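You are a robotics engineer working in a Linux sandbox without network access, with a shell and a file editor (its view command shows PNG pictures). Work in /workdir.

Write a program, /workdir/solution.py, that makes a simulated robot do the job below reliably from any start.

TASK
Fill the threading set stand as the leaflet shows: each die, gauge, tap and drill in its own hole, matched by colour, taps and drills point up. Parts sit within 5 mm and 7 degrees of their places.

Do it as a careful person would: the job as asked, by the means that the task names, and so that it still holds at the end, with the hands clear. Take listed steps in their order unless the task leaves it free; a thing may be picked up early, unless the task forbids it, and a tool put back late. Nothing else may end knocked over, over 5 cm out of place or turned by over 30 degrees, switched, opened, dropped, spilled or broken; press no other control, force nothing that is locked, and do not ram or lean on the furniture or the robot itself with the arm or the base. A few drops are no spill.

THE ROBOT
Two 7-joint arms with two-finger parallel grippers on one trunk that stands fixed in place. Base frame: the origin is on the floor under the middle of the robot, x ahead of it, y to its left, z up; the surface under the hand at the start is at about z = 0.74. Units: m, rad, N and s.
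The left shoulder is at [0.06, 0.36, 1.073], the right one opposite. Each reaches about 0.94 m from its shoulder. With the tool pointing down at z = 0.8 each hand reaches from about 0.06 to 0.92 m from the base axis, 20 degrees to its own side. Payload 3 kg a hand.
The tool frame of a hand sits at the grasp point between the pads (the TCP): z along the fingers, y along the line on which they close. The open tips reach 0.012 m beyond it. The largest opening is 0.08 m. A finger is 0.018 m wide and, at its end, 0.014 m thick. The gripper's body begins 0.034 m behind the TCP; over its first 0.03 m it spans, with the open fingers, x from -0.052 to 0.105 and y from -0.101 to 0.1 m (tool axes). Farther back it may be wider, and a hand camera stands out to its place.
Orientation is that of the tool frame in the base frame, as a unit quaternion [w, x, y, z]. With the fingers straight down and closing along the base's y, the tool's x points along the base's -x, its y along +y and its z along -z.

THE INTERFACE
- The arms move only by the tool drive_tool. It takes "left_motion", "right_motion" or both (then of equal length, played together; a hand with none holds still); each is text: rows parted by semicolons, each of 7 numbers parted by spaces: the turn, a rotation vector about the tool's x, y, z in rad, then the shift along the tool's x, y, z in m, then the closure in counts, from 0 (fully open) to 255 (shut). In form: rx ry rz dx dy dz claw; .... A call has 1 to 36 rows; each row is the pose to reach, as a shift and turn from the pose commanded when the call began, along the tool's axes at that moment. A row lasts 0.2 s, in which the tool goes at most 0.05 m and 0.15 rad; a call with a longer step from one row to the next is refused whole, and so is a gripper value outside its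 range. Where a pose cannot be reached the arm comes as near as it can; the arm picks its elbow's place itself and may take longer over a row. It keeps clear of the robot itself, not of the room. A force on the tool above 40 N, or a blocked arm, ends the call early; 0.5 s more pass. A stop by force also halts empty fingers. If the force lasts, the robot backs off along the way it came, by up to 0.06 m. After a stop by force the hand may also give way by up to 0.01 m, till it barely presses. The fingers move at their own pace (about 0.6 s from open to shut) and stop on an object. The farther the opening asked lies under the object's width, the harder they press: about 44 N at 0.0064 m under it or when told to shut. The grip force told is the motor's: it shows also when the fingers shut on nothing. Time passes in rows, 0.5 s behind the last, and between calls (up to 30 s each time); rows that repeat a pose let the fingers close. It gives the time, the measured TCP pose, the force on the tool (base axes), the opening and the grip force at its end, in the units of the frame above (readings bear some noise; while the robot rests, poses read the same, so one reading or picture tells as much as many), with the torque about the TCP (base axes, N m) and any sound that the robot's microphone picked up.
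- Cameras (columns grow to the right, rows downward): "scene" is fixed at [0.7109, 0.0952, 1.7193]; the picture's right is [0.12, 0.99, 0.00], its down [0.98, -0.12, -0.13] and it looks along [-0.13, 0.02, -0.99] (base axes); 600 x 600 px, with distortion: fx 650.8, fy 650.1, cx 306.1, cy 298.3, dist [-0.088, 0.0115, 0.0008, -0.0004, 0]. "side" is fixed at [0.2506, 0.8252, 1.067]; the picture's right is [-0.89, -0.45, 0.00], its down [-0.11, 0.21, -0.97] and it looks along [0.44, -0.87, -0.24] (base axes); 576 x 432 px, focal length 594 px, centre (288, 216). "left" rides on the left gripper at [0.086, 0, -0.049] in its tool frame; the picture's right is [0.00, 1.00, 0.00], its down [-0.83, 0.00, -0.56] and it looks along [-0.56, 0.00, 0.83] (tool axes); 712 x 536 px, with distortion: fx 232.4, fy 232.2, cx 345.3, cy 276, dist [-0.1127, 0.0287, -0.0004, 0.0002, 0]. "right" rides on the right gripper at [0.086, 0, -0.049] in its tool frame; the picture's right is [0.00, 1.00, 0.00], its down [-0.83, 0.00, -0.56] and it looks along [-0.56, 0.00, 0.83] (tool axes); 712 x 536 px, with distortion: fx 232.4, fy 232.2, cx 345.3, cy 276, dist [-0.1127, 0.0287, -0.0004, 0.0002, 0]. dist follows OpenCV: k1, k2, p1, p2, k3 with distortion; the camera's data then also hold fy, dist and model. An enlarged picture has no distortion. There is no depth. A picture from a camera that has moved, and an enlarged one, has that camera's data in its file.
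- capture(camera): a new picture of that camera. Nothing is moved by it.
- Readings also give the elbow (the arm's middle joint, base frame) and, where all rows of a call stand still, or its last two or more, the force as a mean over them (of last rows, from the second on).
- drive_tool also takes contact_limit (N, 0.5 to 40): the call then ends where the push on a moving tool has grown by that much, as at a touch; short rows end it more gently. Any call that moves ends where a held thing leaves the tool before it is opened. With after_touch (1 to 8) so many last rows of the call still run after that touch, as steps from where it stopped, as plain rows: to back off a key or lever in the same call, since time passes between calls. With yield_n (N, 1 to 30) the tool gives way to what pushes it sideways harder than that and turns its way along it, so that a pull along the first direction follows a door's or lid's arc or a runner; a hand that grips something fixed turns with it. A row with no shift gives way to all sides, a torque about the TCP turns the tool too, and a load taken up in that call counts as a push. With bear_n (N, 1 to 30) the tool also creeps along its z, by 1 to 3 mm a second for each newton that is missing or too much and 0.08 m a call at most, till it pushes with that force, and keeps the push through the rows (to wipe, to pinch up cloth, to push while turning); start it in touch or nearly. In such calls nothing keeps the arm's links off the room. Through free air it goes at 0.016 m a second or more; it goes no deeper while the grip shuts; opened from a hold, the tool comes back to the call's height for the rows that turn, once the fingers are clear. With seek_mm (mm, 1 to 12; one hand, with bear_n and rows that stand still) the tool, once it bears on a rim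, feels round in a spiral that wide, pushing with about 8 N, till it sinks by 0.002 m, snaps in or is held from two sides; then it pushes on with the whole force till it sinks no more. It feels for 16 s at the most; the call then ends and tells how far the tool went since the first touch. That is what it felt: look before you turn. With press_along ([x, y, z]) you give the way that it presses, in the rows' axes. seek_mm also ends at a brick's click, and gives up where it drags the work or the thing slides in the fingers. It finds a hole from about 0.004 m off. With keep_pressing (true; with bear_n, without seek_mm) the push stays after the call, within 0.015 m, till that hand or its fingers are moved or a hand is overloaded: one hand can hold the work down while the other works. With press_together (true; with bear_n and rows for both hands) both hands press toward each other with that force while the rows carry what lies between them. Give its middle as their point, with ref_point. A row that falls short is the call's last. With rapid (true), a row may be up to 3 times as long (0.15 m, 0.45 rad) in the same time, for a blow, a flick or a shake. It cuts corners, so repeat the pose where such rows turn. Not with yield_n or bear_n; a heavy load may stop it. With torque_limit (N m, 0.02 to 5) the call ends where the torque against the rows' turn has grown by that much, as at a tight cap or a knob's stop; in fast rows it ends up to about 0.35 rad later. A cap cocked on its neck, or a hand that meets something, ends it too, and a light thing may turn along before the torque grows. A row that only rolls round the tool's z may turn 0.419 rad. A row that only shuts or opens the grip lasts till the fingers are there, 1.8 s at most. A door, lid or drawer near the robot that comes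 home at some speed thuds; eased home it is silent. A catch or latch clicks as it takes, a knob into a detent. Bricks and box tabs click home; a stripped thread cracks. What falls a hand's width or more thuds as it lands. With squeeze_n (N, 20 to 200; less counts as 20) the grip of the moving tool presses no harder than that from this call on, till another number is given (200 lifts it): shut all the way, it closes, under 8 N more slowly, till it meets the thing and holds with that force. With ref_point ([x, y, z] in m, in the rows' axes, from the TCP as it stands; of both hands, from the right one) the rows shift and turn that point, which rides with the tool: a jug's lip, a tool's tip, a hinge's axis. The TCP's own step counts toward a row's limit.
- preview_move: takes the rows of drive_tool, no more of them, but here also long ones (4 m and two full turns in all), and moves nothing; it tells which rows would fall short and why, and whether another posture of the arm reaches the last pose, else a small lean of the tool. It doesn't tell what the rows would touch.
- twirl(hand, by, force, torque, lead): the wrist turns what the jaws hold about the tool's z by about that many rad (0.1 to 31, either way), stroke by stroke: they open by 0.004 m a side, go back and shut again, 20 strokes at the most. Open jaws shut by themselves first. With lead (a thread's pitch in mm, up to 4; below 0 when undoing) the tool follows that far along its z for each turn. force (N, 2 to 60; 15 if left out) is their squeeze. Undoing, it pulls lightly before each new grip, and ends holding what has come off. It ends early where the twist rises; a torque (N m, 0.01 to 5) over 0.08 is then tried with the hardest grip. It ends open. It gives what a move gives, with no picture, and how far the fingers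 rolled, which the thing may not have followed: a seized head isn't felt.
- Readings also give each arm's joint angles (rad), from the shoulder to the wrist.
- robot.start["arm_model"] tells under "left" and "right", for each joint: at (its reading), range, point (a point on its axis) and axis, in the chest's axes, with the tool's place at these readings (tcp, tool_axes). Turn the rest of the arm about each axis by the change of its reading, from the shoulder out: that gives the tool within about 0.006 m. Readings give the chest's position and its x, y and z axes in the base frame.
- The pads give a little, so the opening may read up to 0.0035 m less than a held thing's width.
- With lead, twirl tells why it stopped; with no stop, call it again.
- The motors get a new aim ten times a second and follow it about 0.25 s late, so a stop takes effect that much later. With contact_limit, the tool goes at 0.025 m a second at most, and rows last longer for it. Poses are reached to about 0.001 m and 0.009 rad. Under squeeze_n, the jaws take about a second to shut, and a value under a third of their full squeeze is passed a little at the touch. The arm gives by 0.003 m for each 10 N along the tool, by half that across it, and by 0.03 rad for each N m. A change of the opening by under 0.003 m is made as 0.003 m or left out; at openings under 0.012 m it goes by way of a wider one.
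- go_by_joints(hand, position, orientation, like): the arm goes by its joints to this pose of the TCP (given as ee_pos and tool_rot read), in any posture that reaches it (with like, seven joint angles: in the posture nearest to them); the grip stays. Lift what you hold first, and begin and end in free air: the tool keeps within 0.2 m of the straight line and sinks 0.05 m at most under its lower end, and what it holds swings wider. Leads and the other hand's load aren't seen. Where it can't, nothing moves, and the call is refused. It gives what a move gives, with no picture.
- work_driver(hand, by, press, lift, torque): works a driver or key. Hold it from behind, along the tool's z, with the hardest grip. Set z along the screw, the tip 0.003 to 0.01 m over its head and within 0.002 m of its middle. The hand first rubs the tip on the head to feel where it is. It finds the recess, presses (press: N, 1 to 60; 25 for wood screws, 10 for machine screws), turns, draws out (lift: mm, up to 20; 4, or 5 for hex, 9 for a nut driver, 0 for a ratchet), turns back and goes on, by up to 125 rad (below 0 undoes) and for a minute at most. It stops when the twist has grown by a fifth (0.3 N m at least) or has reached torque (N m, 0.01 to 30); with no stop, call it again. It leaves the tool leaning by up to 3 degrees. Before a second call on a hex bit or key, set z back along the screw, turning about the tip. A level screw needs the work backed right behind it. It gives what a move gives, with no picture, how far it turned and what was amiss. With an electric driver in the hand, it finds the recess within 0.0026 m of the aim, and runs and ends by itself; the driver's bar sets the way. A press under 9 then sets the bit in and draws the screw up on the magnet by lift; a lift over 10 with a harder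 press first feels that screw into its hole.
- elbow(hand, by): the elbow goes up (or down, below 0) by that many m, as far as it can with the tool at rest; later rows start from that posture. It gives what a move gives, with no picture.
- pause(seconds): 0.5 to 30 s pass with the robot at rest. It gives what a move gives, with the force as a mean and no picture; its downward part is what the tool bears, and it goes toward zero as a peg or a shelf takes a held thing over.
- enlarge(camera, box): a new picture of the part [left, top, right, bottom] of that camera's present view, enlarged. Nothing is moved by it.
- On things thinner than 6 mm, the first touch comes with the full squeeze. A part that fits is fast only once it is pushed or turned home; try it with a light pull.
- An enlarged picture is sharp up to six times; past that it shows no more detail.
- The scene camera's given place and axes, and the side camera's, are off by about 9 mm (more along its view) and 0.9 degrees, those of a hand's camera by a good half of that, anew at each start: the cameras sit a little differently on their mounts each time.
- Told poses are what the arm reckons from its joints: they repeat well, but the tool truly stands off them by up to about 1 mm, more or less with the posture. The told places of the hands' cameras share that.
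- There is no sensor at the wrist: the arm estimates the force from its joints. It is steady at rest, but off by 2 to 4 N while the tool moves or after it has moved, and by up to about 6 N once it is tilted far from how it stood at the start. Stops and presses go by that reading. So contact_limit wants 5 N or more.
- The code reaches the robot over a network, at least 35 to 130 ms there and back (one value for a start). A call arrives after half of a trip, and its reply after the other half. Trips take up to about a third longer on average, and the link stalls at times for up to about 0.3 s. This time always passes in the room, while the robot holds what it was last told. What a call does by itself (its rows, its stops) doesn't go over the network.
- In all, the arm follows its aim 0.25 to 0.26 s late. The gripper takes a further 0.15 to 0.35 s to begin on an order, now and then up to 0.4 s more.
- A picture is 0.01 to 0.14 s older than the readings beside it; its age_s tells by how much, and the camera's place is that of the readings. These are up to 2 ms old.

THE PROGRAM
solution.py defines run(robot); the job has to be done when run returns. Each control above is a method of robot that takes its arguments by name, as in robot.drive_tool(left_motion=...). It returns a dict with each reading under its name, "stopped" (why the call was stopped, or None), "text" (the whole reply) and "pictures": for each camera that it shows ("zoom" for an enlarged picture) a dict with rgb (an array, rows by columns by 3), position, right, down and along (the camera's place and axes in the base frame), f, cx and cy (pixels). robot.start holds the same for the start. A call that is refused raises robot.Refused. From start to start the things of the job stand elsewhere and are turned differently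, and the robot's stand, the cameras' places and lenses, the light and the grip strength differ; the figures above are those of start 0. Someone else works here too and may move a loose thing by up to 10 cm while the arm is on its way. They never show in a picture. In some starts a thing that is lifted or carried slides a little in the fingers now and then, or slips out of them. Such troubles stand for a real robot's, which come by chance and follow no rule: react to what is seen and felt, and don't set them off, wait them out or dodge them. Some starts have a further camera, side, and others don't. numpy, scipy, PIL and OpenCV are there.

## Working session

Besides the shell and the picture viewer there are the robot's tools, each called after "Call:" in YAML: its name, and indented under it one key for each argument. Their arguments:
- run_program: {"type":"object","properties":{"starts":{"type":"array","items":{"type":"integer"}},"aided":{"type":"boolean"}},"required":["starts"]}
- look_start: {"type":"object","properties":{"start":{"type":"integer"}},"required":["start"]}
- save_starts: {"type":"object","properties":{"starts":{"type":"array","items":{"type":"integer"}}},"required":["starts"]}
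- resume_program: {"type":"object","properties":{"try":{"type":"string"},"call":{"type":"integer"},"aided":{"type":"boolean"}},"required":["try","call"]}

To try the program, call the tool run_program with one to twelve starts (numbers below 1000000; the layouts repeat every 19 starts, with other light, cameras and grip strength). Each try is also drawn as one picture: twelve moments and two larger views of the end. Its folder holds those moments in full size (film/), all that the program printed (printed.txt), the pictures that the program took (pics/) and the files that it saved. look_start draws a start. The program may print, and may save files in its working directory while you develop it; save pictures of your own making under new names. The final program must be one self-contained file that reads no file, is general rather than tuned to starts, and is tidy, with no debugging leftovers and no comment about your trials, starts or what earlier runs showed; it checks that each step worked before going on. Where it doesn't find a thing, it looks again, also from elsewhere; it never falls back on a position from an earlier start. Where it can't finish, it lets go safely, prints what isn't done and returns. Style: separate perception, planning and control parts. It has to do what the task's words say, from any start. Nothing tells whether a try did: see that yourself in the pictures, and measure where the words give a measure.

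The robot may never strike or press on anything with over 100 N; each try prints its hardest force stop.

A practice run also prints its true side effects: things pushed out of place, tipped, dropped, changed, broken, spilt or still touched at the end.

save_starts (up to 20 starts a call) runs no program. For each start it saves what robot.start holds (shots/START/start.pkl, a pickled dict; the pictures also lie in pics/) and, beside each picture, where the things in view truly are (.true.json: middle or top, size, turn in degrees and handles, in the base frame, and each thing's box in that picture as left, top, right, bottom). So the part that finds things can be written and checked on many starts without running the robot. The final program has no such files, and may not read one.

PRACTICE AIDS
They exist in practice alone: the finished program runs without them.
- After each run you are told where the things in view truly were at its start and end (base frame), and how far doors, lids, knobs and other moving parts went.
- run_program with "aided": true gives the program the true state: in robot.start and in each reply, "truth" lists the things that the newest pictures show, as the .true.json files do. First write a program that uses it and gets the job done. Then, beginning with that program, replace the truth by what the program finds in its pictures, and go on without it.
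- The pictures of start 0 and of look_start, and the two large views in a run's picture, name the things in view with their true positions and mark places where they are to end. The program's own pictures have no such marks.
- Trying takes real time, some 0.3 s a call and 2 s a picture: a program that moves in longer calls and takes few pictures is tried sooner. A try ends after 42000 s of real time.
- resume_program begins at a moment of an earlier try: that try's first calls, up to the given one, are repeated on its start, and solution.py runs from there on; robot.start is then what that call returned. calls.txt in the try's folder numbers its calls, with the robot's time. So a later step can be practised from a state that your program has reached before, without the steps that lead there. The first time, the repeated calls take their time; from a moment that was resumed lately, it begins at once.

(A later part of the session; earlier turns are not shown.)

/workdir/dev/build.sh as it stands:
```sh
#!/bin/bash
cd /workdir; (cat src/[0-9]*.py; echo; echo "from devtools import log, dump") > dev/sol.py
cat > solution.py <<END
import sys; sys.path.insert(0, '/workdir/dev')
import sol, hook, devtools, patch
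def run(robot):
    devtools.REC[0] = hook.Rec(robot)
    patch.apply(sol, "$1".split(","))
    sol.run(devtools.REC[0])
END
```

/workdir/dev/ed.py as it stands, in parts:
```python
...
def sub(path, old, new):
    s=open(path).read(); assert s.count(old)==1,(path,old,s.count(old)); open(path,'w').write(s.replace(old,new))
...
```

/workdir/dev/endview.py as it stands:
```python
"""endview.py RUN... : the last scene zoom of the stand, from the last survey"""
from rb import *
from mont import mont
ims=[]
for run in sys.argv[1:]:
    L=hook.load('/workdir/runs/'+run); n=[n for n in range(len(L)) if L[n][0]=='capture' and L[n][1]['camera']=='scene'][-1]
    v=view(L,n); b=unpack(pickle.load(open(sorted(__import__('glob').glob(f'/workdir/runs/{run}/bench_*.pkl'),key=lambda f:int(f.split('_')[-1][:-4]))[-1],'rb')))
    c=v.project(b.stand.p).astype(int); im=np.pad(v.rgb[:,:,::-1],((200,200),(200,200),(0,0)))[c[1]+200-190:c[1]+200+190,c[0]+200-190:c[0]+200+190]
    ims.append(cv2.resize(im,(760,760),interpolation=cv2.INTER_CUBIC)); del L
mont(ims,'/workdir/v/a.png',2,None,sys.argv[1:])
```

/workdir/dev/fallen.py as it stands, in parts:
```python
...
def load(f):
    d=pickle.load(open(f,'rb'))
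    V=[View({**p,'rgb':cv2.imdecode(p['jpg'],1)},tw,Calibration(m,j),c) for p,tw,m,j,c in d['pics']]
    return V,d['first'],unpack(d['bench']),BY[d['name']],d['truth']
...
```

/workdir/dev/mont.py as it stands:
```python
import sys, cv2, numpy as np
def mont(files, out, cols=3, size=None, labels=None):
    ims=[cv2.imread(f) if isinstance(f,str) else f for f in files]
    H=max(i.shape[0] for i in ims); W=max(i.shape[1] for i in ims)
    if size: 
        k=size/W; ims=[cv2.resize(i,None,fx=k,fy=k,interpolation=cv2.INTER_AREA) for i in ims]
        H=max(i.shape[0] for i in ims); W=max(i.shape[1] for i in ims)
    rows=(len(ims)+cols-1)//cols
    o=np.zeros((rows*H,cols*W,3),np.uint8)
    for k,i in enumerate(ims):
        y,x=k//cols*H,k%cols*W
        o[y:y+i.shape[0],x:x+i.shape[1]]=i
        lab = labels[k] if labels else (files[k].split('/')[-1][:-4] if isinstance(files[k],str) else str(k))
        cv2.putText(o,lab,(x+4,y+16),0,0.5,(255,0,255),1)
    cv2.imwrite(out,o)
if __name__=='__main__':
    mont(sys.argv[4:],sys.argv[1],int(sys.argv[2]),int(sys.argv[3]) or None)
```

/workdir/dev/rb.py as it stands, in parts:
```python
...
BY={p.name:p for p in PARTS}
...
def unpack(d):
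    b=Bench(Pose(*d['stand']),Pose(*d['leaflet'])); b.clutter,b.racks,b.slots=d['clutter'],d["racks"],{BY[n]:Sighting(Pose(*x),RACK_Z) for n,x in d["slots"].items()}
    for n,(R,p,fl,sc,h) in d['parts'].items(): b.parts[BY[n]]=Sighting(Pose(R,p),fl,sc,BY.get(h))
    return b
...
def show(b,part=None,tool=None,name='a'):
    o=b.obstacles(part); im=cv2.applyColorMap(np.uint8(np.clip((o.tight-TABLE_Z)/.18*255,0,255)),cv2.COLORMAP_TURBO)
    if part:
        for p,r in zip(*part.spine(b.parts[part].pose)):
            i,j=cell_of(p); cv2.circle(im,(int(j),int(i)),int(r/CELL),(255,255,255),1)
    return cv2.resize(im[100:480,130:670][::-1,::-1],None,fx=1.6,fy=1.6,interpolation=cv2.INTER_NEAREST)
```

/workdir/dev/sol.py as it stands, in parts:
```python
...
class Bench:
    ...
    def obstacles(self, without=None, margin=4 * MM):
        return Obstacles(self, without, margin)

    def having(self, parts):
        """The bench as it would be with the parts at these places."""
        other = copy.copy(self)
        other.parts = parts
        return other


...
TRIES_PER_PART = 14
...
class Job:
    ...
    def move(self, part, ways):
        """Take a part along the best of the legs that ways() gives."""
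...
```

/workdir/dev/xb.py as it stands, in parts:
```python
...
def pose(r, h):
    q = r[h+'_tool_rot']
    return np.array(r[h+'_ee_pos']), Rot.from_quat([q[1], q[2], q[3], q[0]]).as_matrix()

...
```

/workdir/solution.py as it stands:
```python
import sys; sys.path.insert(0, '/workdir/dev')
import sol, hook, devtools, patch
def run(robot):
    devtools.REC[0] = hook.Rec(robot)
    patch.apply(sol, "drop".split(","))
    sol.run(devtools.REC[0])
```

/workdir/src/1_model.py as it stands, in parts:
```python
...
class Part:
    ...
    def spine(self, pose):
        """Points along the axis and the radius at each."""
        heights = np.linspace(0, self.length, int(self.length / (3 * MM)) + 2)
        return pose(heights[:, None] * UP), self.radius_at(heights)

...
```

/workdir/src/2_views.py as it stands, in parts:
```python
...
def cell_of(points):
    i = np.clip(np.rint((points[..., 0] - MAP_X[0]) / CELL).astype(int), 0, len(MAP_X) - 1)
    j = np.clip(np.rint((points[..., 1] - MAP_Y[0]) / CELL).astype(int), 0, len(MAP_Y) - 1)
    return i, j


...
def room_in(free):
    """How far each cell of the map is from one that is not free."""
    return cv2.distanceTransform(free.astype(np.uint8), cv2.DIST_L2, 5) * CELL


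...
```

```bash
cd /workdir && sed -n 300,620p src/6_task.py
```

```text
                if not attempts_left:
                    raise

    def fill_stand(self):
        self.survey()
        for _ in range(SURVEYS_AT_THE_END):
            self.move_all()
            self.survey()
            if all(self.bench.seated(part) for part in PARTS):
                return

    def move_all(self):
        """Work through the parts. One that cannot be had is left until the others are done, and then tried harder."""
        order, stuck, patience = [], set(), 2
        while True:
            left = [part for part in PARTS if part in self.bench.parts and not self.bench.seated(part)
                    and self.tries[part] < TRIES_PER_PART]
            waiting = [part for part in left if part not in stuck]
            if not waiting:
                if not left or patience == len(PARTS):
                    return
                stuck, patience = set(), len(PARTS)
                continue
            waiting = [part for part in waiting if part.kind == waiting[0].kind]
            order = [part for part in order if part in waiting]
            order = order if len(order) == len(waiting) else best_order(self.bench, waiting)
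            try:
                self.work_on(order[0], patience)
                stuck.clear()
            except NoWay:
                log("NO WAY", order[0].name)  # DEV
                stuck.add(order[0])
            except Trouble as trouble:
                print(f"{self.at_work.name}: {trouble}")
                log("TROUBLE", self.at_work.name, trouble)  # DEV
                self.survey()
                stuck, order = set(), []

    def work_on(self, part, patience):
        """Bring a part into its hole, or one leg nearer to it. If it is hemmed in, make room first."""
        def ways_home():
            return plan(self.bench, part) or len(self.failed_grasps[part]) < 3 and plan(self.bench, part, True) or []

        while self.tries[part] < TRIES_PER_PART:
            try:
                return self.move(part, ways_home)
            except NoWay:
                self.make_room(part, patience)
                self.tries[part] += 1

    def make_room(self, part, patience):
        """Move aside one of the parts that are in the way, if they are so few, or draw this one into the open."""
        for possible in (can_take_and_seat, can_just_take, drags):
            blockers = in_the_way(self.bench, part, possible)
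            log("room", part.name, possible.__name__, blockers and [other.name for other in blockers])  # DEV
            if blockers is None or len(blockers) > patience:
                continue
            if not blockers and possible is drags:
                return self.drag(part)
            rest = {other: seen for other, seen in self.bench.parts.items() if other not in blockers}
            for blocker in blockers:
                def helps(goal):
                    return possible(self.bench.having({**rest, blocker: goal}), part)

                with contextlib.suppress(NoWay):
                    return self.move(blocker, lambda: ways_aside(self.bench, blocker, helps))
        raise NoWay

    def drag(self, part):
        arm, leg, way = self.choose(part, drags(self.bench, part))
        arm.claw = claw_for(0)
        if arm.go(*way):
            arm.feel(-UP * (arm.aim.p[2] - leg.pick.p[2] + 3 * MM), limit=6)
            log("DRAG", leg.pick.p * 1000, (leg.put.p - leg.pick.p) * 1000, (arm.aim.p - leg.pick.p) * 1000)  # DEV
            arm.wipe(leg.put.p - leg.pick.p)
            log("dragged", (arm.aim.p - leg.put.p) * 1000, arm.force)  # DEV
            arm.go(arm.aim.shifted(UP * 30 * MM), stride=10 * MM)
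        self.lookout.lost_at = [np.r_[arm.aim.p[:2], RACK_Z]]
        self.survey()
        if part not in self.bench.parts:
            raise Trouble("it was lost from sight")

    def move(self, part, ways):
        """Take a part along the best of the legs that ways() gives."""
        self.at_work = part
        arm, leg = self.approach(part, ways)
        origin = self.bench.parts[part]
        load = self.pick(arm, part, leg)
        del self.bench.parts[part]
        try:
            goal = self.bring(load, leg.goal, leg.put)
        except Trouble:
            if load.held:
                self.failed_grasps[part].append(leg)
                self.set_back(load, origin, leg.pick)
            if part not in self.bench.parts:
                self.lookout.lost_at = [np.r_[arm.aim.p[:2], RACK_Z]]
            raise
        self.let_go(load, goal)

    def choose(self, part, options):
        """The best of these legs that an arm can follow from where it is, and the way to hover over its grasp."""
        def cost(leg):
            return leg.cost + sum(3 for old in self.failed_grasps[part]
                                  if old.hand == leg.hand and np.linalg.norm(old.pick.R - leg.pick.R) < 0.4)

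        obstacles, seen = self.bench.obstacles(), self.bench.parts[part]
        for leg in sorted(options, key=cost)[:20]:
            arm = self.lookout.take_turn(leg.hand)
            way = route(leg.hand, arm.aim, hover_over(part, seen, leg.pick), 0.08, obstacles, lowest=TABLE_Z + 0.16)
            if arm.can_follow(*way, leg.pick, leg.pick.shifted(UP * 0.05), leg.put.shifted(UP * 0.05), leg.put):
                log("leg", part.name, leg.hand, round(leg.cost, 1), "tilt", round(np.degrees(np.arcsin(leg.pick.R[2, 0]))), "NARROW" * int(leg.opening != opening_for(part)), "" if not leg.goal or leg.goal.hole_of is part else "VIA %s" % (leg.goal.hole_of.name if leg.goal.hole_of else leg.goal.pose.p if leg.goal.upright else leg.goal.pose.axis))  # DEV
                return arm, leg, way
            log("cannot follow", leg.hand, round(leg.cost, 1))  # DEV
        raise NoWay

    def approach(self, part, ways):
        """Hover over the part and look at it again, until it is where the grasp expects it."""
        for attempt in range(4):
            arm, leg, way = self.choose(part, ways())
            self.tries[part] += attempt == 0
            arm.claw = claw_for(leg.opening)
            if not arm.go(*way):
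                self.failed_grasps[part].append(leg)
                raise Trouble("the arm did not get over it")
            before = self.bench.parts[part]
            view = close_up(arm, arm.camera.whole(), part, before.pose, 8 * MM)
            seen = look_again(view, part, before)
            change = before.frame.step_to(seen.frame)
            dump("look", part, seen.pose, seen.floor, [view])  # DEV
            log("hover", round(seen.score, 2), change * 1000)  # DEV
            if seen.score < ENOUGH and before.score > ENOUGH + 0.1 and self.failed_grasps[part] and not before.upright:
                return arm, leg  # it has been found here twice, so it is only hidden from this side
            if seen.score < ENOUGH:
                self.lookout.refuted += [(part, before.pose(UP * part.paint_height))] * 2
                self.failed_grasps[part].append(leg)
                raise Trouble("it is not where it was seen")
            self.bench.parts[part] = seen
            if np.linalg.norm(change[:3]) < 3 * MM and np.linalg.norm(change[3:]) < 0.08:
                leg.pick = seen.frame @ before.frame.inverse() @ leg.pick
                return arm, leg
        raise Trouble("it did not stay in one place")

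    def pick(self, arm, part, leg):
        seen = self.bench.parts[part]
        hover = hover_over(part, seen, leg.pick).shifted(-UP * 5 * MM)
        arm.go(hover)
        depth = hover.p[2] - leg.pick.p[2]
        went = arm.feel(-UP * depth, limit=9)
        log("down", round((went - depth) * 1000, 1), arm.force) if went < depth - 0.1 * MM else None  # DEV
        if went > depth - 2.5 * MM:
            arm.set_opening(0)
            load = Load(arm, part, seen)
            log("grasp", arm.opening, round(load.score, 2), load.change)  # DEV
            if load.held:
                return load
            arm.set_opening(leg.opening)
        arm.go(hover, stride=20 * MM)
        self.lookout.refuted.append((part, seen.pose(UP * part.paint_height)))
        self.failed_grasps[part].append(leg)
        raise Trouble("the fingers did not get hold of it")

    def bring(self, load, goal, like):
        """Lift the part, carry it to the goal with the tool turned about like this, and lower it there."""
        arm = load.arm
        pose = arm.measured @ load.in_tool
        out = pose.axis if pose.lean < 0.15 else UP
        load.check(arm.go(arm.aim.shifted(out * (load.part.hole_depth + 8 * MM)), stride=12 * MM))
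        for _ in range(6):
            if load.in_doubt:
                self.inspect(load)
            if self.carry(load, self.by_now(goal), like) and self.lower(load, self.by_now(goal)):
                return self.by_now(goal)
        raise Trouble("it could not be brought to its place")

    def inspect(self, load):
        """Hold the part up in an easy posture, and a slender one before the other hand's camera."""
        arm = load.arm
        viewer, = (other for other in self.arms.values() if other is not arm)
        held_up, across = side_look(arm.hand, arm.aim)
        way = route(arm.hand, arm.aim, held_up, arm.opening, self.bench.obstacles(), load.outline(),
                    arm.aim.p[2] + 30 * MM)
        if not (arm.can_follow(*way) and arm.go(*way)) or arm.strained:
            load.check()
            arm.rise_clear(load.outline())
            arm.swing_to(held_up)
        load.check(np.linalg.norm(arm.aim.p - held_up.p) < 20 * MM)
        if load.part.kind != "die":
            viewer.go(across)
            load.look_across(viewer)
            self.lookout.park(viewer)
        load.in_doubt = False

    def by_now(self, goal):
        """The goal, as the stand was last seen."""
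        return seat_in(self.bench.stand, goal.hole_of) if goal.hole_of else goal

    def carry(self, load, goal, like):
        """Bring the part to just over the goal; false if the way has to change."""
        arm, obstacles, foot = load.arm, self.bench.obstacles(), load.in_tool.p
        for tool in puts(arm.hand, load.part, load.in_tool, goal, obstacles, like):
            above = tool.shifted(UP * max(goal.pose.p[2] + goal.depth + 12 * MM - tool(foot)[2], 8 * MM))
            way = route(arm.hand, arm.aim, above, arm.opening, obstacles, load.outline(), above.p[2] + 12 * MM)
            if arm.can_follow(*way, tool):
                break
            log("cannot carry")  # DEV
        else:
            load.in_doubt = True
            return False
        load.check(arm.go(*way[:-1]))
        _, views = load.look()
        log("high", load.note, load.change)  # DEV
        if load.in_doubt or np.linalg.norm(load.in_tool.p - foot) > 4 * MM:
            return False
        if goal.hole_of and not self.stand_in(views):
            return False
        load.check(arm.go(above, stride=25 * MM))
        return True

    def stand_in(self, views):
        """The stand's pose as these views show it. If it has been moved, it is found again and None is given."""
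        stand, rings = fit_stand(views, self.bench.stand, known=True)
        self.rings = "%d %.1f" % (rings, (stand.p[2] - RING_Z) * 1000)  # DEV
        if np.linalg.norm(stand.p - self.bench.stand.p) > 3 * MM or not rings:
            stand, rings = self.bench.stand, 0
        if rings < 3: log("RINGS", self.rings)  # DEV
        if rings < 3 and self.lookout.follow_stand():
            return None
        if rings >= 7:
            self.bench.move_stand(level(stand))
        return stand

    def steer(self, load, goal, gap):
        """Look, and bring the foot upright to a gap over the goal's mouth; false if the way has to change."""
        pose, views = load.look()
        if load.in_doubt:
            log("  doubt", load.note, load.change)  # DEV
            return False
        mouth = goal.pose.p + UP * goal.depth
        if goal.hole_of:
            stand = self.stand_in(views)
            if not stand:
                return False
            mouth = stand(goal.hole_of.hole) + UP * (STAND_Z - RING_Z)
        lean = np.cross(pose.axis, goal.pose.axis)
        log("  off", (mouth - pose.p) * 1000, "lean", lean[:2] * 1000, load.note, self.rings, load.change[[0, 2, 4]])  # DEV
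        lean *= np.linalg.norm(lean) > (0.012 if gap > 2 * MM else 0.025)
        miss = mouth + UP * gap - pose.p
        miss[:2] -= 0.4 * np.clip(miss[:2], -0.6 * MM, 0.6 * MM)  # part of a small miss is the last move's scatter
        load.check(load.arm.go(load.arm.aim.swung(lean, pose.p).shifted(miss)))
        return True

    def lower(self, load, goal):
        """Steer the foot down to the goal by sight and feel it home; false if the way has to change."""
        arm, part = load.arm, load.part
        if goal.depth < 2 * MM:
            pose, _ = load.look()
            load.check(arm.go(arm.aim.swung(np.cross(pose.axis, goal.pose.axis), pose.p)))
            arm.feel(-UP * 35 * MM, limit=6)
            return True
        if not all(self.steer(load, goal, gap) for gap in GAPS):
            return False
        enough = min(goal.depth, load.sticks_out()) - (1.5 * MM if part.kind == "die" else 4 * MM)
        sunk, found = arm.feel(-UP * (GAPS[-1] + goal.depth + 8 * MM)) - GAPS[-1], False
        log("sunk", part.name, round(sunk * 1000, 1), "of", round(enough * 1000, 1), arm.force)  # DEV
        if sunk < enough and load.held:
            further, found = arm.seek(4 * MM)
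            sunk += further
        load.check()
        if sunk >= enough or found and (part.kind == "die" or load.inspected and sunk > 9 * MM):
            return True
        load.check(arm.go(arm.aim.shifted(UP * (max(sunk, 0) + 12 * MM)), stride=12 * MM))
        load.in_doubt = True
        return False

    def set_back(self, load, origin, like):
        """Return a part to where it was taken or, failing that, lay it down on the bare table."""
        try:
            self.bring(load, origin, like)
            self.bench.parts[load.part] = origin
        except Trouble:
            if load.held:
                self.lay_down(load)
        load.arm.set_opening(opening_for(load.part) - 3 * MM)

    def lay_down(self, load):
        """Lower the part onto a clear spot, a slender one as nearly lying as the wrist allows."""
        arm, obstacles = load.arm, self.bench.obstacles()
        upright_at = np.arctan2(load.in_tool.axis[0], -load.in_tool.axis[2])
        tilt = upright_at if load.part.kind == "die" else np.radians(-50 if upright_at > 0 else 50)
        tool = tool_pose(clear_spot(obstacles, arm.hand), 0.0, tilt)
        lowest = tool(np.r_[hand_points(arm.opening)[0], load.outline()])[:, 2].min()
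        above = tool.shifted(UP * (TABLE_Z + 30 * MM - lowest))
        arm.go(*route(arm.hand, arm.aim, above, arm.opening, obstacles, load.outline()))
        arm.feel(-UP * 0.1, limit=6)

    def let_go(self, load, goal):
        """Open the fingers, rise, and see that the part has stayed where it was put."""
        arm, part = load.arm, load.part
        arm.set_opening(opening_for(part) - 3 * MM)
        arm.go(hover_over(part, goal, arm.aim), stride=20 * MM)
        view = close_up(arm, arm.camera.whole(), part, goal.pose, 10 * MM)
        seen = fit_in_hole([view], part, goal) if goal.hole_of else look_again(view, part, goal)
        dump("placed", part, seen.pose, seen.floor, [view])  # DEV
        log("placed", round(seen.score, 2), goal.pose.step_to(seen.pose)[:5] * 1000)  # DEV
        self.bench.parts[part] = seen
        if seen.score < (SURE if part.kind == "gauge" else ENOUGH) or seen.hole_of is not goal.hole_of:
            raise Trouble("it is not seen where it was put")


def run(robot):
    job = Job(robot)
    try:
        job.fill_stand()
    except Trouble as trouble:
        print(f"Given up: {trouble}")
    for arm in job.arms.values():
        job.lookout.park(arm)
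    left = [part.name for part in PARTS if not (job.bench and job.bench.seated(part))]
    print("Not in their holes: " + ", ".join(left) if left else "All parts are in their holes.")
```

```bash
cd /workdir && cp -r src src_c8 && cat dev/ed.py && cd dev && python3 - <<'E'
from ed import *
sub(T,'''        while self.tries[part] < TRIES_PER_PART:
            try:
                return self.move(part, ways_home)''','''        while self.tries[part] < TRIES_PER_PART:
            self.at_work = part
            try:
                return self.move(part, ways_home)''')
E
cd /workdir && bash dev/build.sh drop && cat dev/sl.sh && ls runs | tail -8
```

```text
M,V,P,L,C,T=[f'/workdir/src/{n}.py' for n in ('1_model','2_views','3_parts','4_plan','5_control','6_task')]
def sub(path, old, new):
    s=open(path).read(); assert s.count(old)==1,(path,old,s.count(old)); open(path,'w').write(s.replace(old,new))
def between(path, a, b, new):
    s=open(path).read(); assert s.count(a)==1,(path,a,s.count(a)); i=s.index(a); j=s.index(b,i+1) if b else len(s); open(path,'w').write(s[:i]+new+s[j:])
#!/bin/bash
# short log: sl.sh RUN
grep -vE "^\[[0-9]+ [0-9]+s\] (  off|mount|hover 0\.[7-9]|grasp 0\.0[0-9]* 0\.[6-9]|placed 0\.[7-9])" /workdir/runs/$1/dev.txt | grep -vE "high \([0-9. ]*\) \[" | cut -c1-${2:-130}
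019_start30
020_start22
021_start22
021_start30
022_start1
022_start2
022_start4
022_start6
```

Call:
run_program:
  starts: [4,2]
  aided: true

```text
start 4: the program ran to its end; ended at 1361 s after 1547 calls; force stops 0; side effects: none; picture: runs/023_start4/film.png
truly, at the start (base frame, m): threading set stand middle [0.587, -0.005, 0.758], turned -175.0 degrees; yellow-banded round die middle [0.487, -0.198, 0.77], turned -90.0 degrees; thread plug gauge middle [0.567, 0.163, 0.779], turned -82.0 degrees; yellow-banded thread tap middle [0.661, -0.224, 0.78], turned -90.0 degrees; yellow-banded drill bit middle [0.682, 0.18, 0.798], turned -82.0 degrees; blue-banded round die middle [0.506, 0.18, 0.771], turned -82.0 degrees; thread plug gauge middle [0.603, -0.224, 0.781], turned -90.0 degrees; blue-banded thread tap middle [0.617, 0.223, 0.784], turned -82.0 degrees; blue-banded drill bit middle [0.719, -0.173, 0.802], turned -90.0 degrees; red-banded round die middle [0.449, 0.172, 0.773], turned -82.0 degrees; thread plug gauge middle [0.603, -0.172, 0.783], turned -90.0 degrees; red-banded thread tap middle [0.624, 0.172, 0.788], turned -82.0 degrees; red-banded drill bit middle [0.719, -0.225, 0.81], turned -90.0 degrees; green-banded round die middle [0.545, -0.198, 0.775], turned -90.0 degrees; thread plug gauge middle [0.743, 0.196, 0.779], turned 135.0 degrees; green-banded thread tap middle [0.661, -0.172, 0.795], turned -90.0 degrees
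truly, at the end (base frame, m): threading set stand middle [0.587, -0.005, 0.758], turned -175.0 degrees; yellow-banded round die middle [0.669, 0.054, 0.776], turned 9.0 degrees; thread plug gauge middle [0.674, 0.004, 0.789], turned -14.0 degrees; yellow-banded thread tap middle [0.677, -0.034, 0.79], turned -45.0 degrees; yellow-banded drill bit middle [0.68, -0.071, 0.808], turned -64.0 degrees; blue-banded round die middle [0.612, 0.05, 0.776], turned -136.0 degrees; thread plug gauge middle [0.616, 0.0, 0.791], turned -120.0 degrees; blue-banded thread tap middle [0.619, -0.038, 0.794], turned -151.0 degrees; blue-banded drill bit middle [0.622, -0.076, 0.812], turned -80.0 degrees; red-banded round die middle [0.554, 0.045, 0.778], turned -32.0 degrees; thread plug gauge middle [0.558, -0.005, 0.793], turned 165.0 degrees; red-banded thread tap middle [0.549, 0.125, 0.746], turned -81.0 degrees; red-banded drill bit middle [0.564, -0.08, 0.82], turned -133.0 degrees; green-banded round die middle [0.496, 0.04, 0.78], turned -175.0 degrees; thread plug gauge middle [0.5, -0.01, 0.795], turned 35.0 degrees; green-banded thread tap middle [0.503, -0.048, 0.805], turned -130.0 degrees
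green die: it is no longer in the fingers
yellow die: it is no longer in the fingers
blue gauge: it is no longer in the fingers
green tap: it is no longer in the fingers
green tap: it is no longer in the fingers
red tap: it is no longer in the fingers
red drill: it is no longer in the fingers
Not in their holes: red tap

start 2: the program ran to its end; ended at 1577 s after 1692 calls; force stops 0; side effects: none; picture: runs/023_start2/film.png
truly, at the start (base frame, m): threading set stand middle [0.689, 0.01, 0.758], turned -81.0 degrees; yellow-banded round die middle [0.526, -0.222, 0.77], turned -92.0 degrees; thread plug gauge middle [0.584, 0.207, 0.779], turned -96.0 degrees; yellow-banded thread tap middle [0.699, -0.253, 0.78], turned -92.0 degrees; yellow-banded drill bit middle [0.7, 0.195, 0.798], turned -96.0 degrees; blue-banded round die middle [0.529, 0.239, 0.771], turned -96.0 degrees; thread plug gauge middle [0.641, -0.252, 0.781], turned -92.0 degrees; blue-banded thread tap middle [0.647, 0.253, 0.784], turned -96.0 degrees; blue-banded drill bit middle [0.759, -0.203, 0.802], turned -92.0 degrees; red-banded round die middle [0.472, 0.245, 0.773], turned -96.0 degrees; thread plug gauge middle [0.643, -0.2, 0.783], turned -92.0 degrees; red-banded thread tap middle [0.642, 0.201, 0.788], turned -96.0 degrees; red-banded drill bit middle [0.757, -0.255, 0.81], turned -92.0 degrees; green-banded round die middle [0.584, -0.224, 0.775], turned -92.0 degrees; thread plug gauge middle [0.59, 0.259, 0.785], turned -96.0 degrees; green-banded thread tap middle [0.701, -0.201, 0.795], turned -92.0 degrees
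truly, at the end (base frame, m): threading set stand middle [0.689, 0.01, 0.758], turned -81.0 degrees; yellow-banded round die middle [0.624, 0.088, 0.776], turned -64.0 degrees; thread plug gauge middle [0.674, 0.096, 0.789], turned -130.0 degrees; yellow-banded thread tap middle [0.712, 0.101, 0.79], turned 118.0 degrees; yellow-banded drill bit middle [0.748, 0.107, 0.808], turned -96.0 degrees; blue-banded round die middle [0.633, 0.03, 0.776], turned -146.0 degrees; thread plug gauge middle [0.682, 0.038, 0.791], turned -101.0 degrees; blue-banded thread tap middle [0.72, 0.045, 0.794], turned 155.0 degrees; blue-banded drill bit middle [0.757, 0.049, 0.812], turned 50.0 degrees; red-banded round die middle [0.642, -0.026, 0.778], turned -116.0 degrees; thread plug gauge middle [0.691, -0.019, 0.793], turned -163.0 degrees; red-banded thread tap middle [0.729, -0.013, 0.798], turned 76.0 degrees; red-banded drill bit middle [0.813, -0.007, 0.745], turned -170.0 degrees; green-banded round die middle [0.65, -0.084, 0.78], turned -7.0 degrees; thread plug gauge middle [0.7, -0.077, 0.795], turned -140.0 degrees; green-banded thread tap middle [0.737, -0.071, 0.805], turned 40.0 degrees
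yellow die: it is no longer in the fingers
green gauge: it is no longer in the fingers
yellow tap: it is no longer in the fingers
yellow tap: it could not be brought to its place
red tap: it is no longer in the fingers
red tap: it is not seen where it was put
green tap: it is no longer in the fingers
red drill: it is no longer in the fingers
Not in their holes: red drill
```

```bash
cd /workdir && bash dev/sl.sh 023_start4 150 | grep -nE "DROP|TROUBLE|room|NO WAY|DRAG|dragged|  at |VIA|NARROW|cannot|STOP|SEEK" ; echo; bash dev/sl.sh 023_start2 150 | grep -nE "DROP|TROUBLE|room|NO WAY|DRAG|dragged|  at |VIA|NARROW|cannot|STOP|SEEK"; python3 dev/endview.py 023_start4 023_start2; ls v
```

```text
5:[130 121s] DROPPED green die [ 537.04 -158.62  869.07]
6:[130 121s] TROUBLE green die it is no longer in the fingers
8:[210 183s]   at green die [ 545.54 -198.38  766.12] [-0.  0.  1.] 0.766
14:[290 274s] DROPPED yellow die [670.25  53.76 865.64]
15:[290 274s] TROUBLE yellow die it is no longer in the fingers
17:[369 332s]   at yellow die [646.66  22.5  776.1 ] [-0. -0.  1.] 0.0
29:[531 502s] DROPPED blue gauge [611.32 -74.97 900.97]
30:[531 502s] TROUBLE blue gauge it is no longer in the fingers
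32:[609 562s]   at blue gauge [ 620.03 -118.5   783.75] [ 0.25  0.97 -0.  ] 0.0
33:[610 570s] leg blue gauge right 7.1 tilt 0  VIA [1. 0. 0.]
37:[691 652s] DROPPED green tap [ 576.   -101.98  942.8 ]
38:[691 652s] TROUBLE green tap it is no longer in the fingers
40:[768 708s]   at green tap [ 537.48 -128.84  747.55] [-0.97  0.23 -0.  ] 0.0
41:[769 720s] leg green tap right 8.4 tilt 0 NARROW VIA [0. 1. 0.]
42:[780 736s] STOPPED right [ 5.13  0.46 -0.91 -0.28 -7.01  6.38] stopped in row 16 (right hand): the held thing left the tool; the commanded pose is now
43:[780 736s] TROUBLE green tap it is no longer in the fingers
45:[859 793s]   at green tap [ 398.72 -162.34  747.46] [-0.11  0.99  0.  ] 0.0
46:[860 806s] leg green tap right 6.1 tilt 0  VIA [0. 1. 0.]
54:[1005 961s] DROPPED red tap [605.93 109.14 970.41]
55:[1005 961s] TROUBLE red tap it is no longer in the fingers
57:[1083 1020s]   at red tap [593.39 130.24 745.07] [-0.99 -0.1   0.02] 0.0
58:[1083 1020s] room red tap can_take_and_seat None
59:[1083 1021s] room red tap can_just_take None
60:[1083 1021s] room red tap drags None
61:[1083 1021s] NO WAY red tap
64:[1116 1069s] room red tap can_take_and_seat None
65:[1116 1069s] room red tap can_just_take None
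66:[1116 1069s] room red tap drags None
67:[1116 1069s] NO WAY red tap
69:[1134 1093s] DROPPED red drill [563.28 -80.98 961.05]
70:[1134 1093s] TROUBLE red drill it is no longer in the fingers
72:[1209 1155s]   at red drill [565.73 -84.13 775.78] [-0.52  0.64  0.57] 0.0
73:[1209 1156s] room red tap can_take_and_seat None
74:[1209 1156s] room red tap can_just_take None
75:[1209 1156s] room red tap drags None
76:[1209 1156s] NO WAY red tap
79:[1243 1199s] room red tap can_take_and_seat None
80:[1243 1199s] room red tap can_just_take None
81:[1243 1200s] room red tap drags None
82:[1243 1200s] NO WAY red tap
86:[1279 1242s] room red tap can_take_and_seat None
87:[1279 1242s] room red tap can_just_take None
88:[1279 1243s] room red tap drags None
89:[1279 1243s] NO WAY red tap
92:[1312 1277s] room red tap can_take_and_seat None
93:[1312 1277s] room red tap can_just_take None
94:[1312 1277s] room red tap drags None
95:[1312 1277s] NO WAY red tap
96:[1312 1278s] room red tap can_take_and_seat None
97:[1312 1278s] room red tap can_just_take None
98:[1312 1278s] room red tap drags None
99:[1312 1278s] NO WAY red tap
101:[1389 1337s] room red tap can_take_and_seat None
102:[1389 1337s] room red tap can_just_take None
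103:[1389 1337s] room red tap drags None
104:[1389 1337s] NO WAY red tap
105:[1389 1338s] room red tap can_take_and_seat None
106:[1389 1338s] room red tap can_just_take None
107:[1389 1338s] room red tap drags None
108:[1389 1338s] NO WAY red tap
110:[1466 1397s] room red tap can_take_and_seat None
111:[1466 1397s] room red tap can_just_take None
112:[1466 1397s] room red tap drags None
113:[1466 1397s] NO WAY red tap
114:[1466 1398s] room red tap can_take_and_seat None
115:[1466 1398s] room red tap can_just_take None
116:[1466 1399s] room red tap drags None
117:[1466 1399s] NO WAY red tap

7:[152 144s] DROPPED yellow die [624.25  88.38 865.94]
8:[152 144s] TROUBLE yellow die it is no longer in the fingers
11:[234 223s]   at yellow die [618.33  69.56 776.18] [-0.02 -0.02  1.  ] 0.0
19:[347 341s] DROPPED green gauge [601.72 221.6  945.61]
20:[347 341s] TROUBLE green gauge it is no longer in the fingers
23:[429 405s]   at green gauge [589.65 259.46 746.43] [ 0. -0.  1.] 0.766
31:[548 541s] DROPPED yellow tap [710.18  62.72 960.21]
32:[548 541s] TROUBLE yellow tap it is no longer in the fingers
34:[619 599s]   at yellow tap [733.83 -16.11 779.4 ] [-0.07  1.    0.  ] 0.0
35:[622 615s] leg yellow tap left 9.8 tilt -30 NARROW VIA [0.58 0.21 0.75]
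38:[651 662s] SEEK [ 2.84 -0.95 -3.7 ] None
50:[746 778s] TROUBLE yellow tap it could not be brought to its place
52:[819 828s]   at yellow tap [734.33 -11.4  780.49] [-0.06  1.   -0.02] 0.0
53:[822 843s] leg yellow tap left 12.2 tilt 0 NARROW VIA [1. 0. 0.]
62:[949 993s] DROPPED red tap [680.29 108.45 973.72]
63:[949 993s] TROUBLE red tap it is no longer in the fingers
65:[1020 1048s]   at red tap [660.   149.46 770.63] [-0.12  0.99  0.01] 0.0
66:[1023 1056s] leg red tap left 11.5 tilt -30 NARROW VIA [ 0.64 -0.2   0.75]
70:[1056 1093s] TROUBLE red tap it is not seen where it was put
72:[1129 1152s]   at red tap [ 641.4  -200.24  744.26] [-0.  0.  1.] 0.766
78:[1177 1204s] DROPPED green tap [ 706.75 -180.1   931.75]
79:[1177 1204s] TROUBLE green tap it is no longer in the fingers
81:[1248 1259s]   at green tap [ 703.84 -187.85  766.24] [-0. -0.  1.] 0.0
93:[1332 1362s] DROPPED red drill [762.97 -48.75 963.12]
94:[1332 1362s] TROUBLE red drill it is no longer in the fingers
96:[1404 1419s]   at red drill [825.59 -71.45 745.98] [-0.18  0.98 -0.  ] 0.0
97:[1404 1421s] room red drill can_take_and_seat None
98:[1404 1421s] room red drill can_just_take None
99:[1404 1421s] room red drill drags None
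100:[1404 1421s] NO WAY red drill
103:[1439 1457s] room red drill can_take_and_seat None
104:[1439 1457s] room red drill can_just_take None
105:[1439 1457s] room red drill drags None
106:[1439 1457s] NO WAY red drill
109:[1472 1488s] room red drill can_take_and_seat None
110:[1472 1488s] room red drill can_just_take None
111:[1472 1488s] room red drill drags None
112:[1472 1488s] NO WAY red drill
113:[1472 1489s] room red drill can_take_and_seat None
114:[1472 1489s] room red drill can_just_take None
115:[1472 1489s] room red drill drags None
116:[1472 1489s] NO WAY red drill
118:[1545 1542s] room red drill can_take_and_seat None
119:[1545 1542s] room red drill can_just_take None
120:[1545 1542s] room red drill drags None
121:[1545 1542s] NO WAY red drill
122:[1545 1542s] room red drill can_take_and_seat None
123:[1545 1542s] room red drill can_just_take None
124:[1545 1542s] room red drill drags None
125:[1545 1542s] NO WAY red drill
127:[1617 1595s] room red drill can_take_and_seat None
128:[1617 1595s] room red drill can_just_take None
129:[1617 1596s] room red drill drags None
130:[1617 1596s] NO WAY red drill
131:[1617 1596s] room red drill can_take_and_seat None
132:[1617 1596s] room red drill can_just_take None
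133:[1617 1596s] room red drill drags None
134:[1617 1596s] NO WAY red drill
a.png
b.png
h.png
p1.png
p2.png
s0a.png
s0b.png
s0c.png
scene0.png
scene1.png
scene2.png
scene3.png
```

View /workdir/v/a.png

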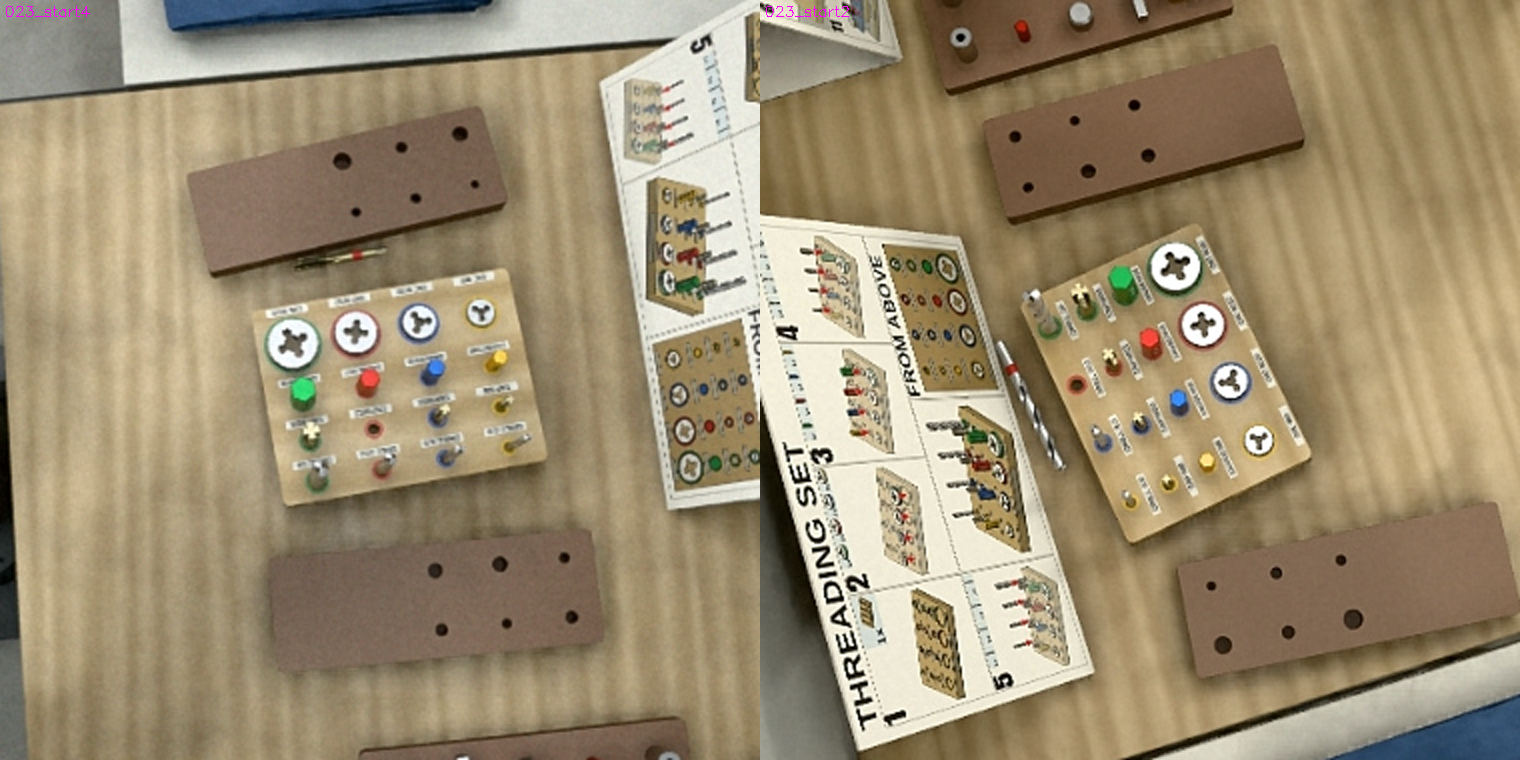

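```bash
cd /workdir && cat dev/rb.py dev/t49.py; ls runs/023_start4/*.pkl runs/023_start2/*.pkl | grep bench
```

```text
"""bench(run,k): the bench after survey k, rebuilt from the log (cached)."""
from replay import *
import pickle,os,sys
BY={p.name:p for p in PARTS}
def pack(b):
    return dict(stand=(b.stand.R,b.stand.p),leaflet=(b.leaflet.R,b.leaflet.p),clutter=b.clutter,racks=b.racks,slots={p.name:(s.pose.R,s.pose.p) for p,s in b.slots.items()},
      parts={p.name:(s.pose.R,s.pose.p,s.floor,s.score,s.hole_of and s.hole_of.name) for p,s in b.parts.items()})
def unpack(d):
    b=Bench(Pose(*d['stand']),Pose(*d['leaflet'])); b.clutter,b.racks,b.slots=d['clutter'],d["racks"],{BY[n]:Sighting(Pose(*x),RACK_Z) for n,x in d["slots"].items()}
    for n,(R,p,fl,sc,h) in d['parts'].items(): b.parts[BY[n]]=Sighting(Pose(R,p),fl,sc,BY.get(h))
    return b
def bench(run,k,L=None):
    f=f'/tmp/bench_{run}_{k}.pkl'
    if os.path.exists(f): return unpack(pickle.load(open(f,'rb')))
    L=L or hook.load('/workdir/runs/'+run); end=survey_ends(run)[k]
    St,V,cal,miss,leaf=survey(L,end)
    sc=[n for n in range(end,max(end-110,0),-1) if L[n][0]=='capture'][:9][-1]
    b=Bench(St,leaf); b.clutter=map_clutter(view(L,sc,cal['scene'],V[0].cast),St)
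    old=bench(run,0,L) if k else None
    exp={p:[old.parts[p],seat_in(St,p)] if old and p in old.parts else [] for p in PARTS}
    b.parts=Search(V,St,leaf).find(exp)
    b.slots={p:Sighting(s.pose,RACK_Z) for p,s in b.parts.items() if s.floor==RACK_Z}; b.slots.update(old.slots if old else {}); b.racks=map_racks([s.pose.p for s in b.slots.values()])
    pickle.dump(pack(b),open(f,'wb')); return b
def show(b,part=None,tool=None,name='a'):
    o=b.obstacles(part); im=cv2.applyColorMap(np.uint8(np.clip((o.tight-TABLE_Z)/.18*255,0,255)),cv2.COLORMAP_TURBO)
    if part:
        for p,r in zip(*part.spine(b.parts[part].pose)):
            i,j=cell_of(p); cv2.circle(im,(int(j),int(i)),int(r/CELL),(255,255,255),1)
    return cv2.resize(im[100:480,130:670][::-1,::-1],None,fx=1.6,fy=1.6,interpolation=cv2.INTER_NEAREST)
from fallen import *
import time
def fix(b): b.racks=map_racks([s.pose.p for s in b.slots.values()]); return b
todo=[(c,fix(unpack(pickle.load(open(f'cases_b/022_start{c}.pkl','rb')))),BY[pickle.load(open(f'cases/022_start{c}.pkl','rb'))['name']]) for c in ['1_4553','2_1111','2_596','2_726','4_1076','4_649','4_947','6_1008','6_1260']]
if os.path.exists('/tmp/b18.pkl'): todo.append(('18',fix(unpack(pickle.load(open('/tmp/b18.pkl','rb')))),BY['red die']))
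for c,b,part in todo:
    if sys.argv[1:] and c not in sys.argv[1:]: continue
    t0=time.time(); n=plan(b,part); w=plan(b,part,True)
    print(c,part.name,'normal',len(n),'narrow',len(w),w and '%.1f'%w[0].cost,'%.0fs'%(time.time()-t0))
    for f in (can_take_and_seat,can_just_take,drags):
        t0=time.time(); x=in_the_way(b,part,f); print('    ',f.__name__,x and [p.name for p in x],'%.0fs'%(time.time()-t0),flush=True)
runs/023_start2/bench_1020.pkl
runs/023_start2/bench_1129.pkl
runs/023_start2/bench_1248.pkl
runs/023_start2/bench_1404.pkl
runs/023_start2/bench_1545.pkl
runs/023_start2/bench_1617.pkl
runs/023_start2/bench_1690.pkl
runs/023_start2/bench_234.pkl
runs/023_start2/bench_429.pkl
runs/023_start2/bench_619.pkl
runs/023_start2/bench_75.pkl
runs/023_start2/bench_819.pkl
runs/023_start4/bench_1083.pkl
runs/023_start4/bench_1209.pkl
runs/023_start4/bench_1389.pkl
runs/023_start4/bench_1466.pkl
runs/023_start4/bench_1545.pkl
runs/023_start4/bench_210.pkl
runs/023_start4/bench_369.pkl
runs/023_start4/bench_609.pkl
runs/023_start4/bench_768.pkl
runs/023_start4/bench_80.pkl
runs/023_start4/bench_859.pkl
```

```bash
cd /workdir/dev && cat > t50.py <<'E'
from rb import *
import time
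ims=[]
for f,n in (('023_start4/bench_1083','red tap'),('023_start2/bench_1404','red drill')):
    b=unpack(pickle.load(open(f'../runs/{f}.pkl','rb'))); part=BY[n]
    ims.append(show(b,part))
    s=b.parts[part]; print(n,s.pose.p,s.pose.axis, b.leaflet.p,b.leaflet.yaw)
    o=b.having({part:s}).obstacles(part,2*MM)
    pts,r=part.spine(s.pose)
    print(np.round(room_in(o.under_fingers<TABLE_Z+5*MM)[cell_of(pts)]*1000))
cv2.imwrite('../v/a.png',np.vstack(ims))
E
python3 t50.py
```

```text
red tap [0.59 0.13 0.75] [-0.99 -0.1   0.02] [ 0.83 -0.    0.74] 0.0
[9. 8. 8. 8. 7. 8. 8. 8. 8. 6. 6. 8. 8. 7. 6. 6. 6. 6. 6. 6. 6. 6. 4. 4. 6. 6. 4. 4. 4. 4. 3.]
red drill [ 0.83 -0.07  0.75] [-0.18  0.98 -0.  ] [0.83 0.01 0.74] 0.017453292519943295
[ 6.  6.  8.  8.  8. 10. 10. 10. 10. 12. 12. 12. 12. 14. 14. 14. 16. 15. 15. 14. 16. 16. 16. 16. 18. 18. 18. 20. 20. 20. 20. 22. 22. 22. 22. 24. 24. 24. 24. 26. 26. 26. 26. 27. 27. 28.]
```

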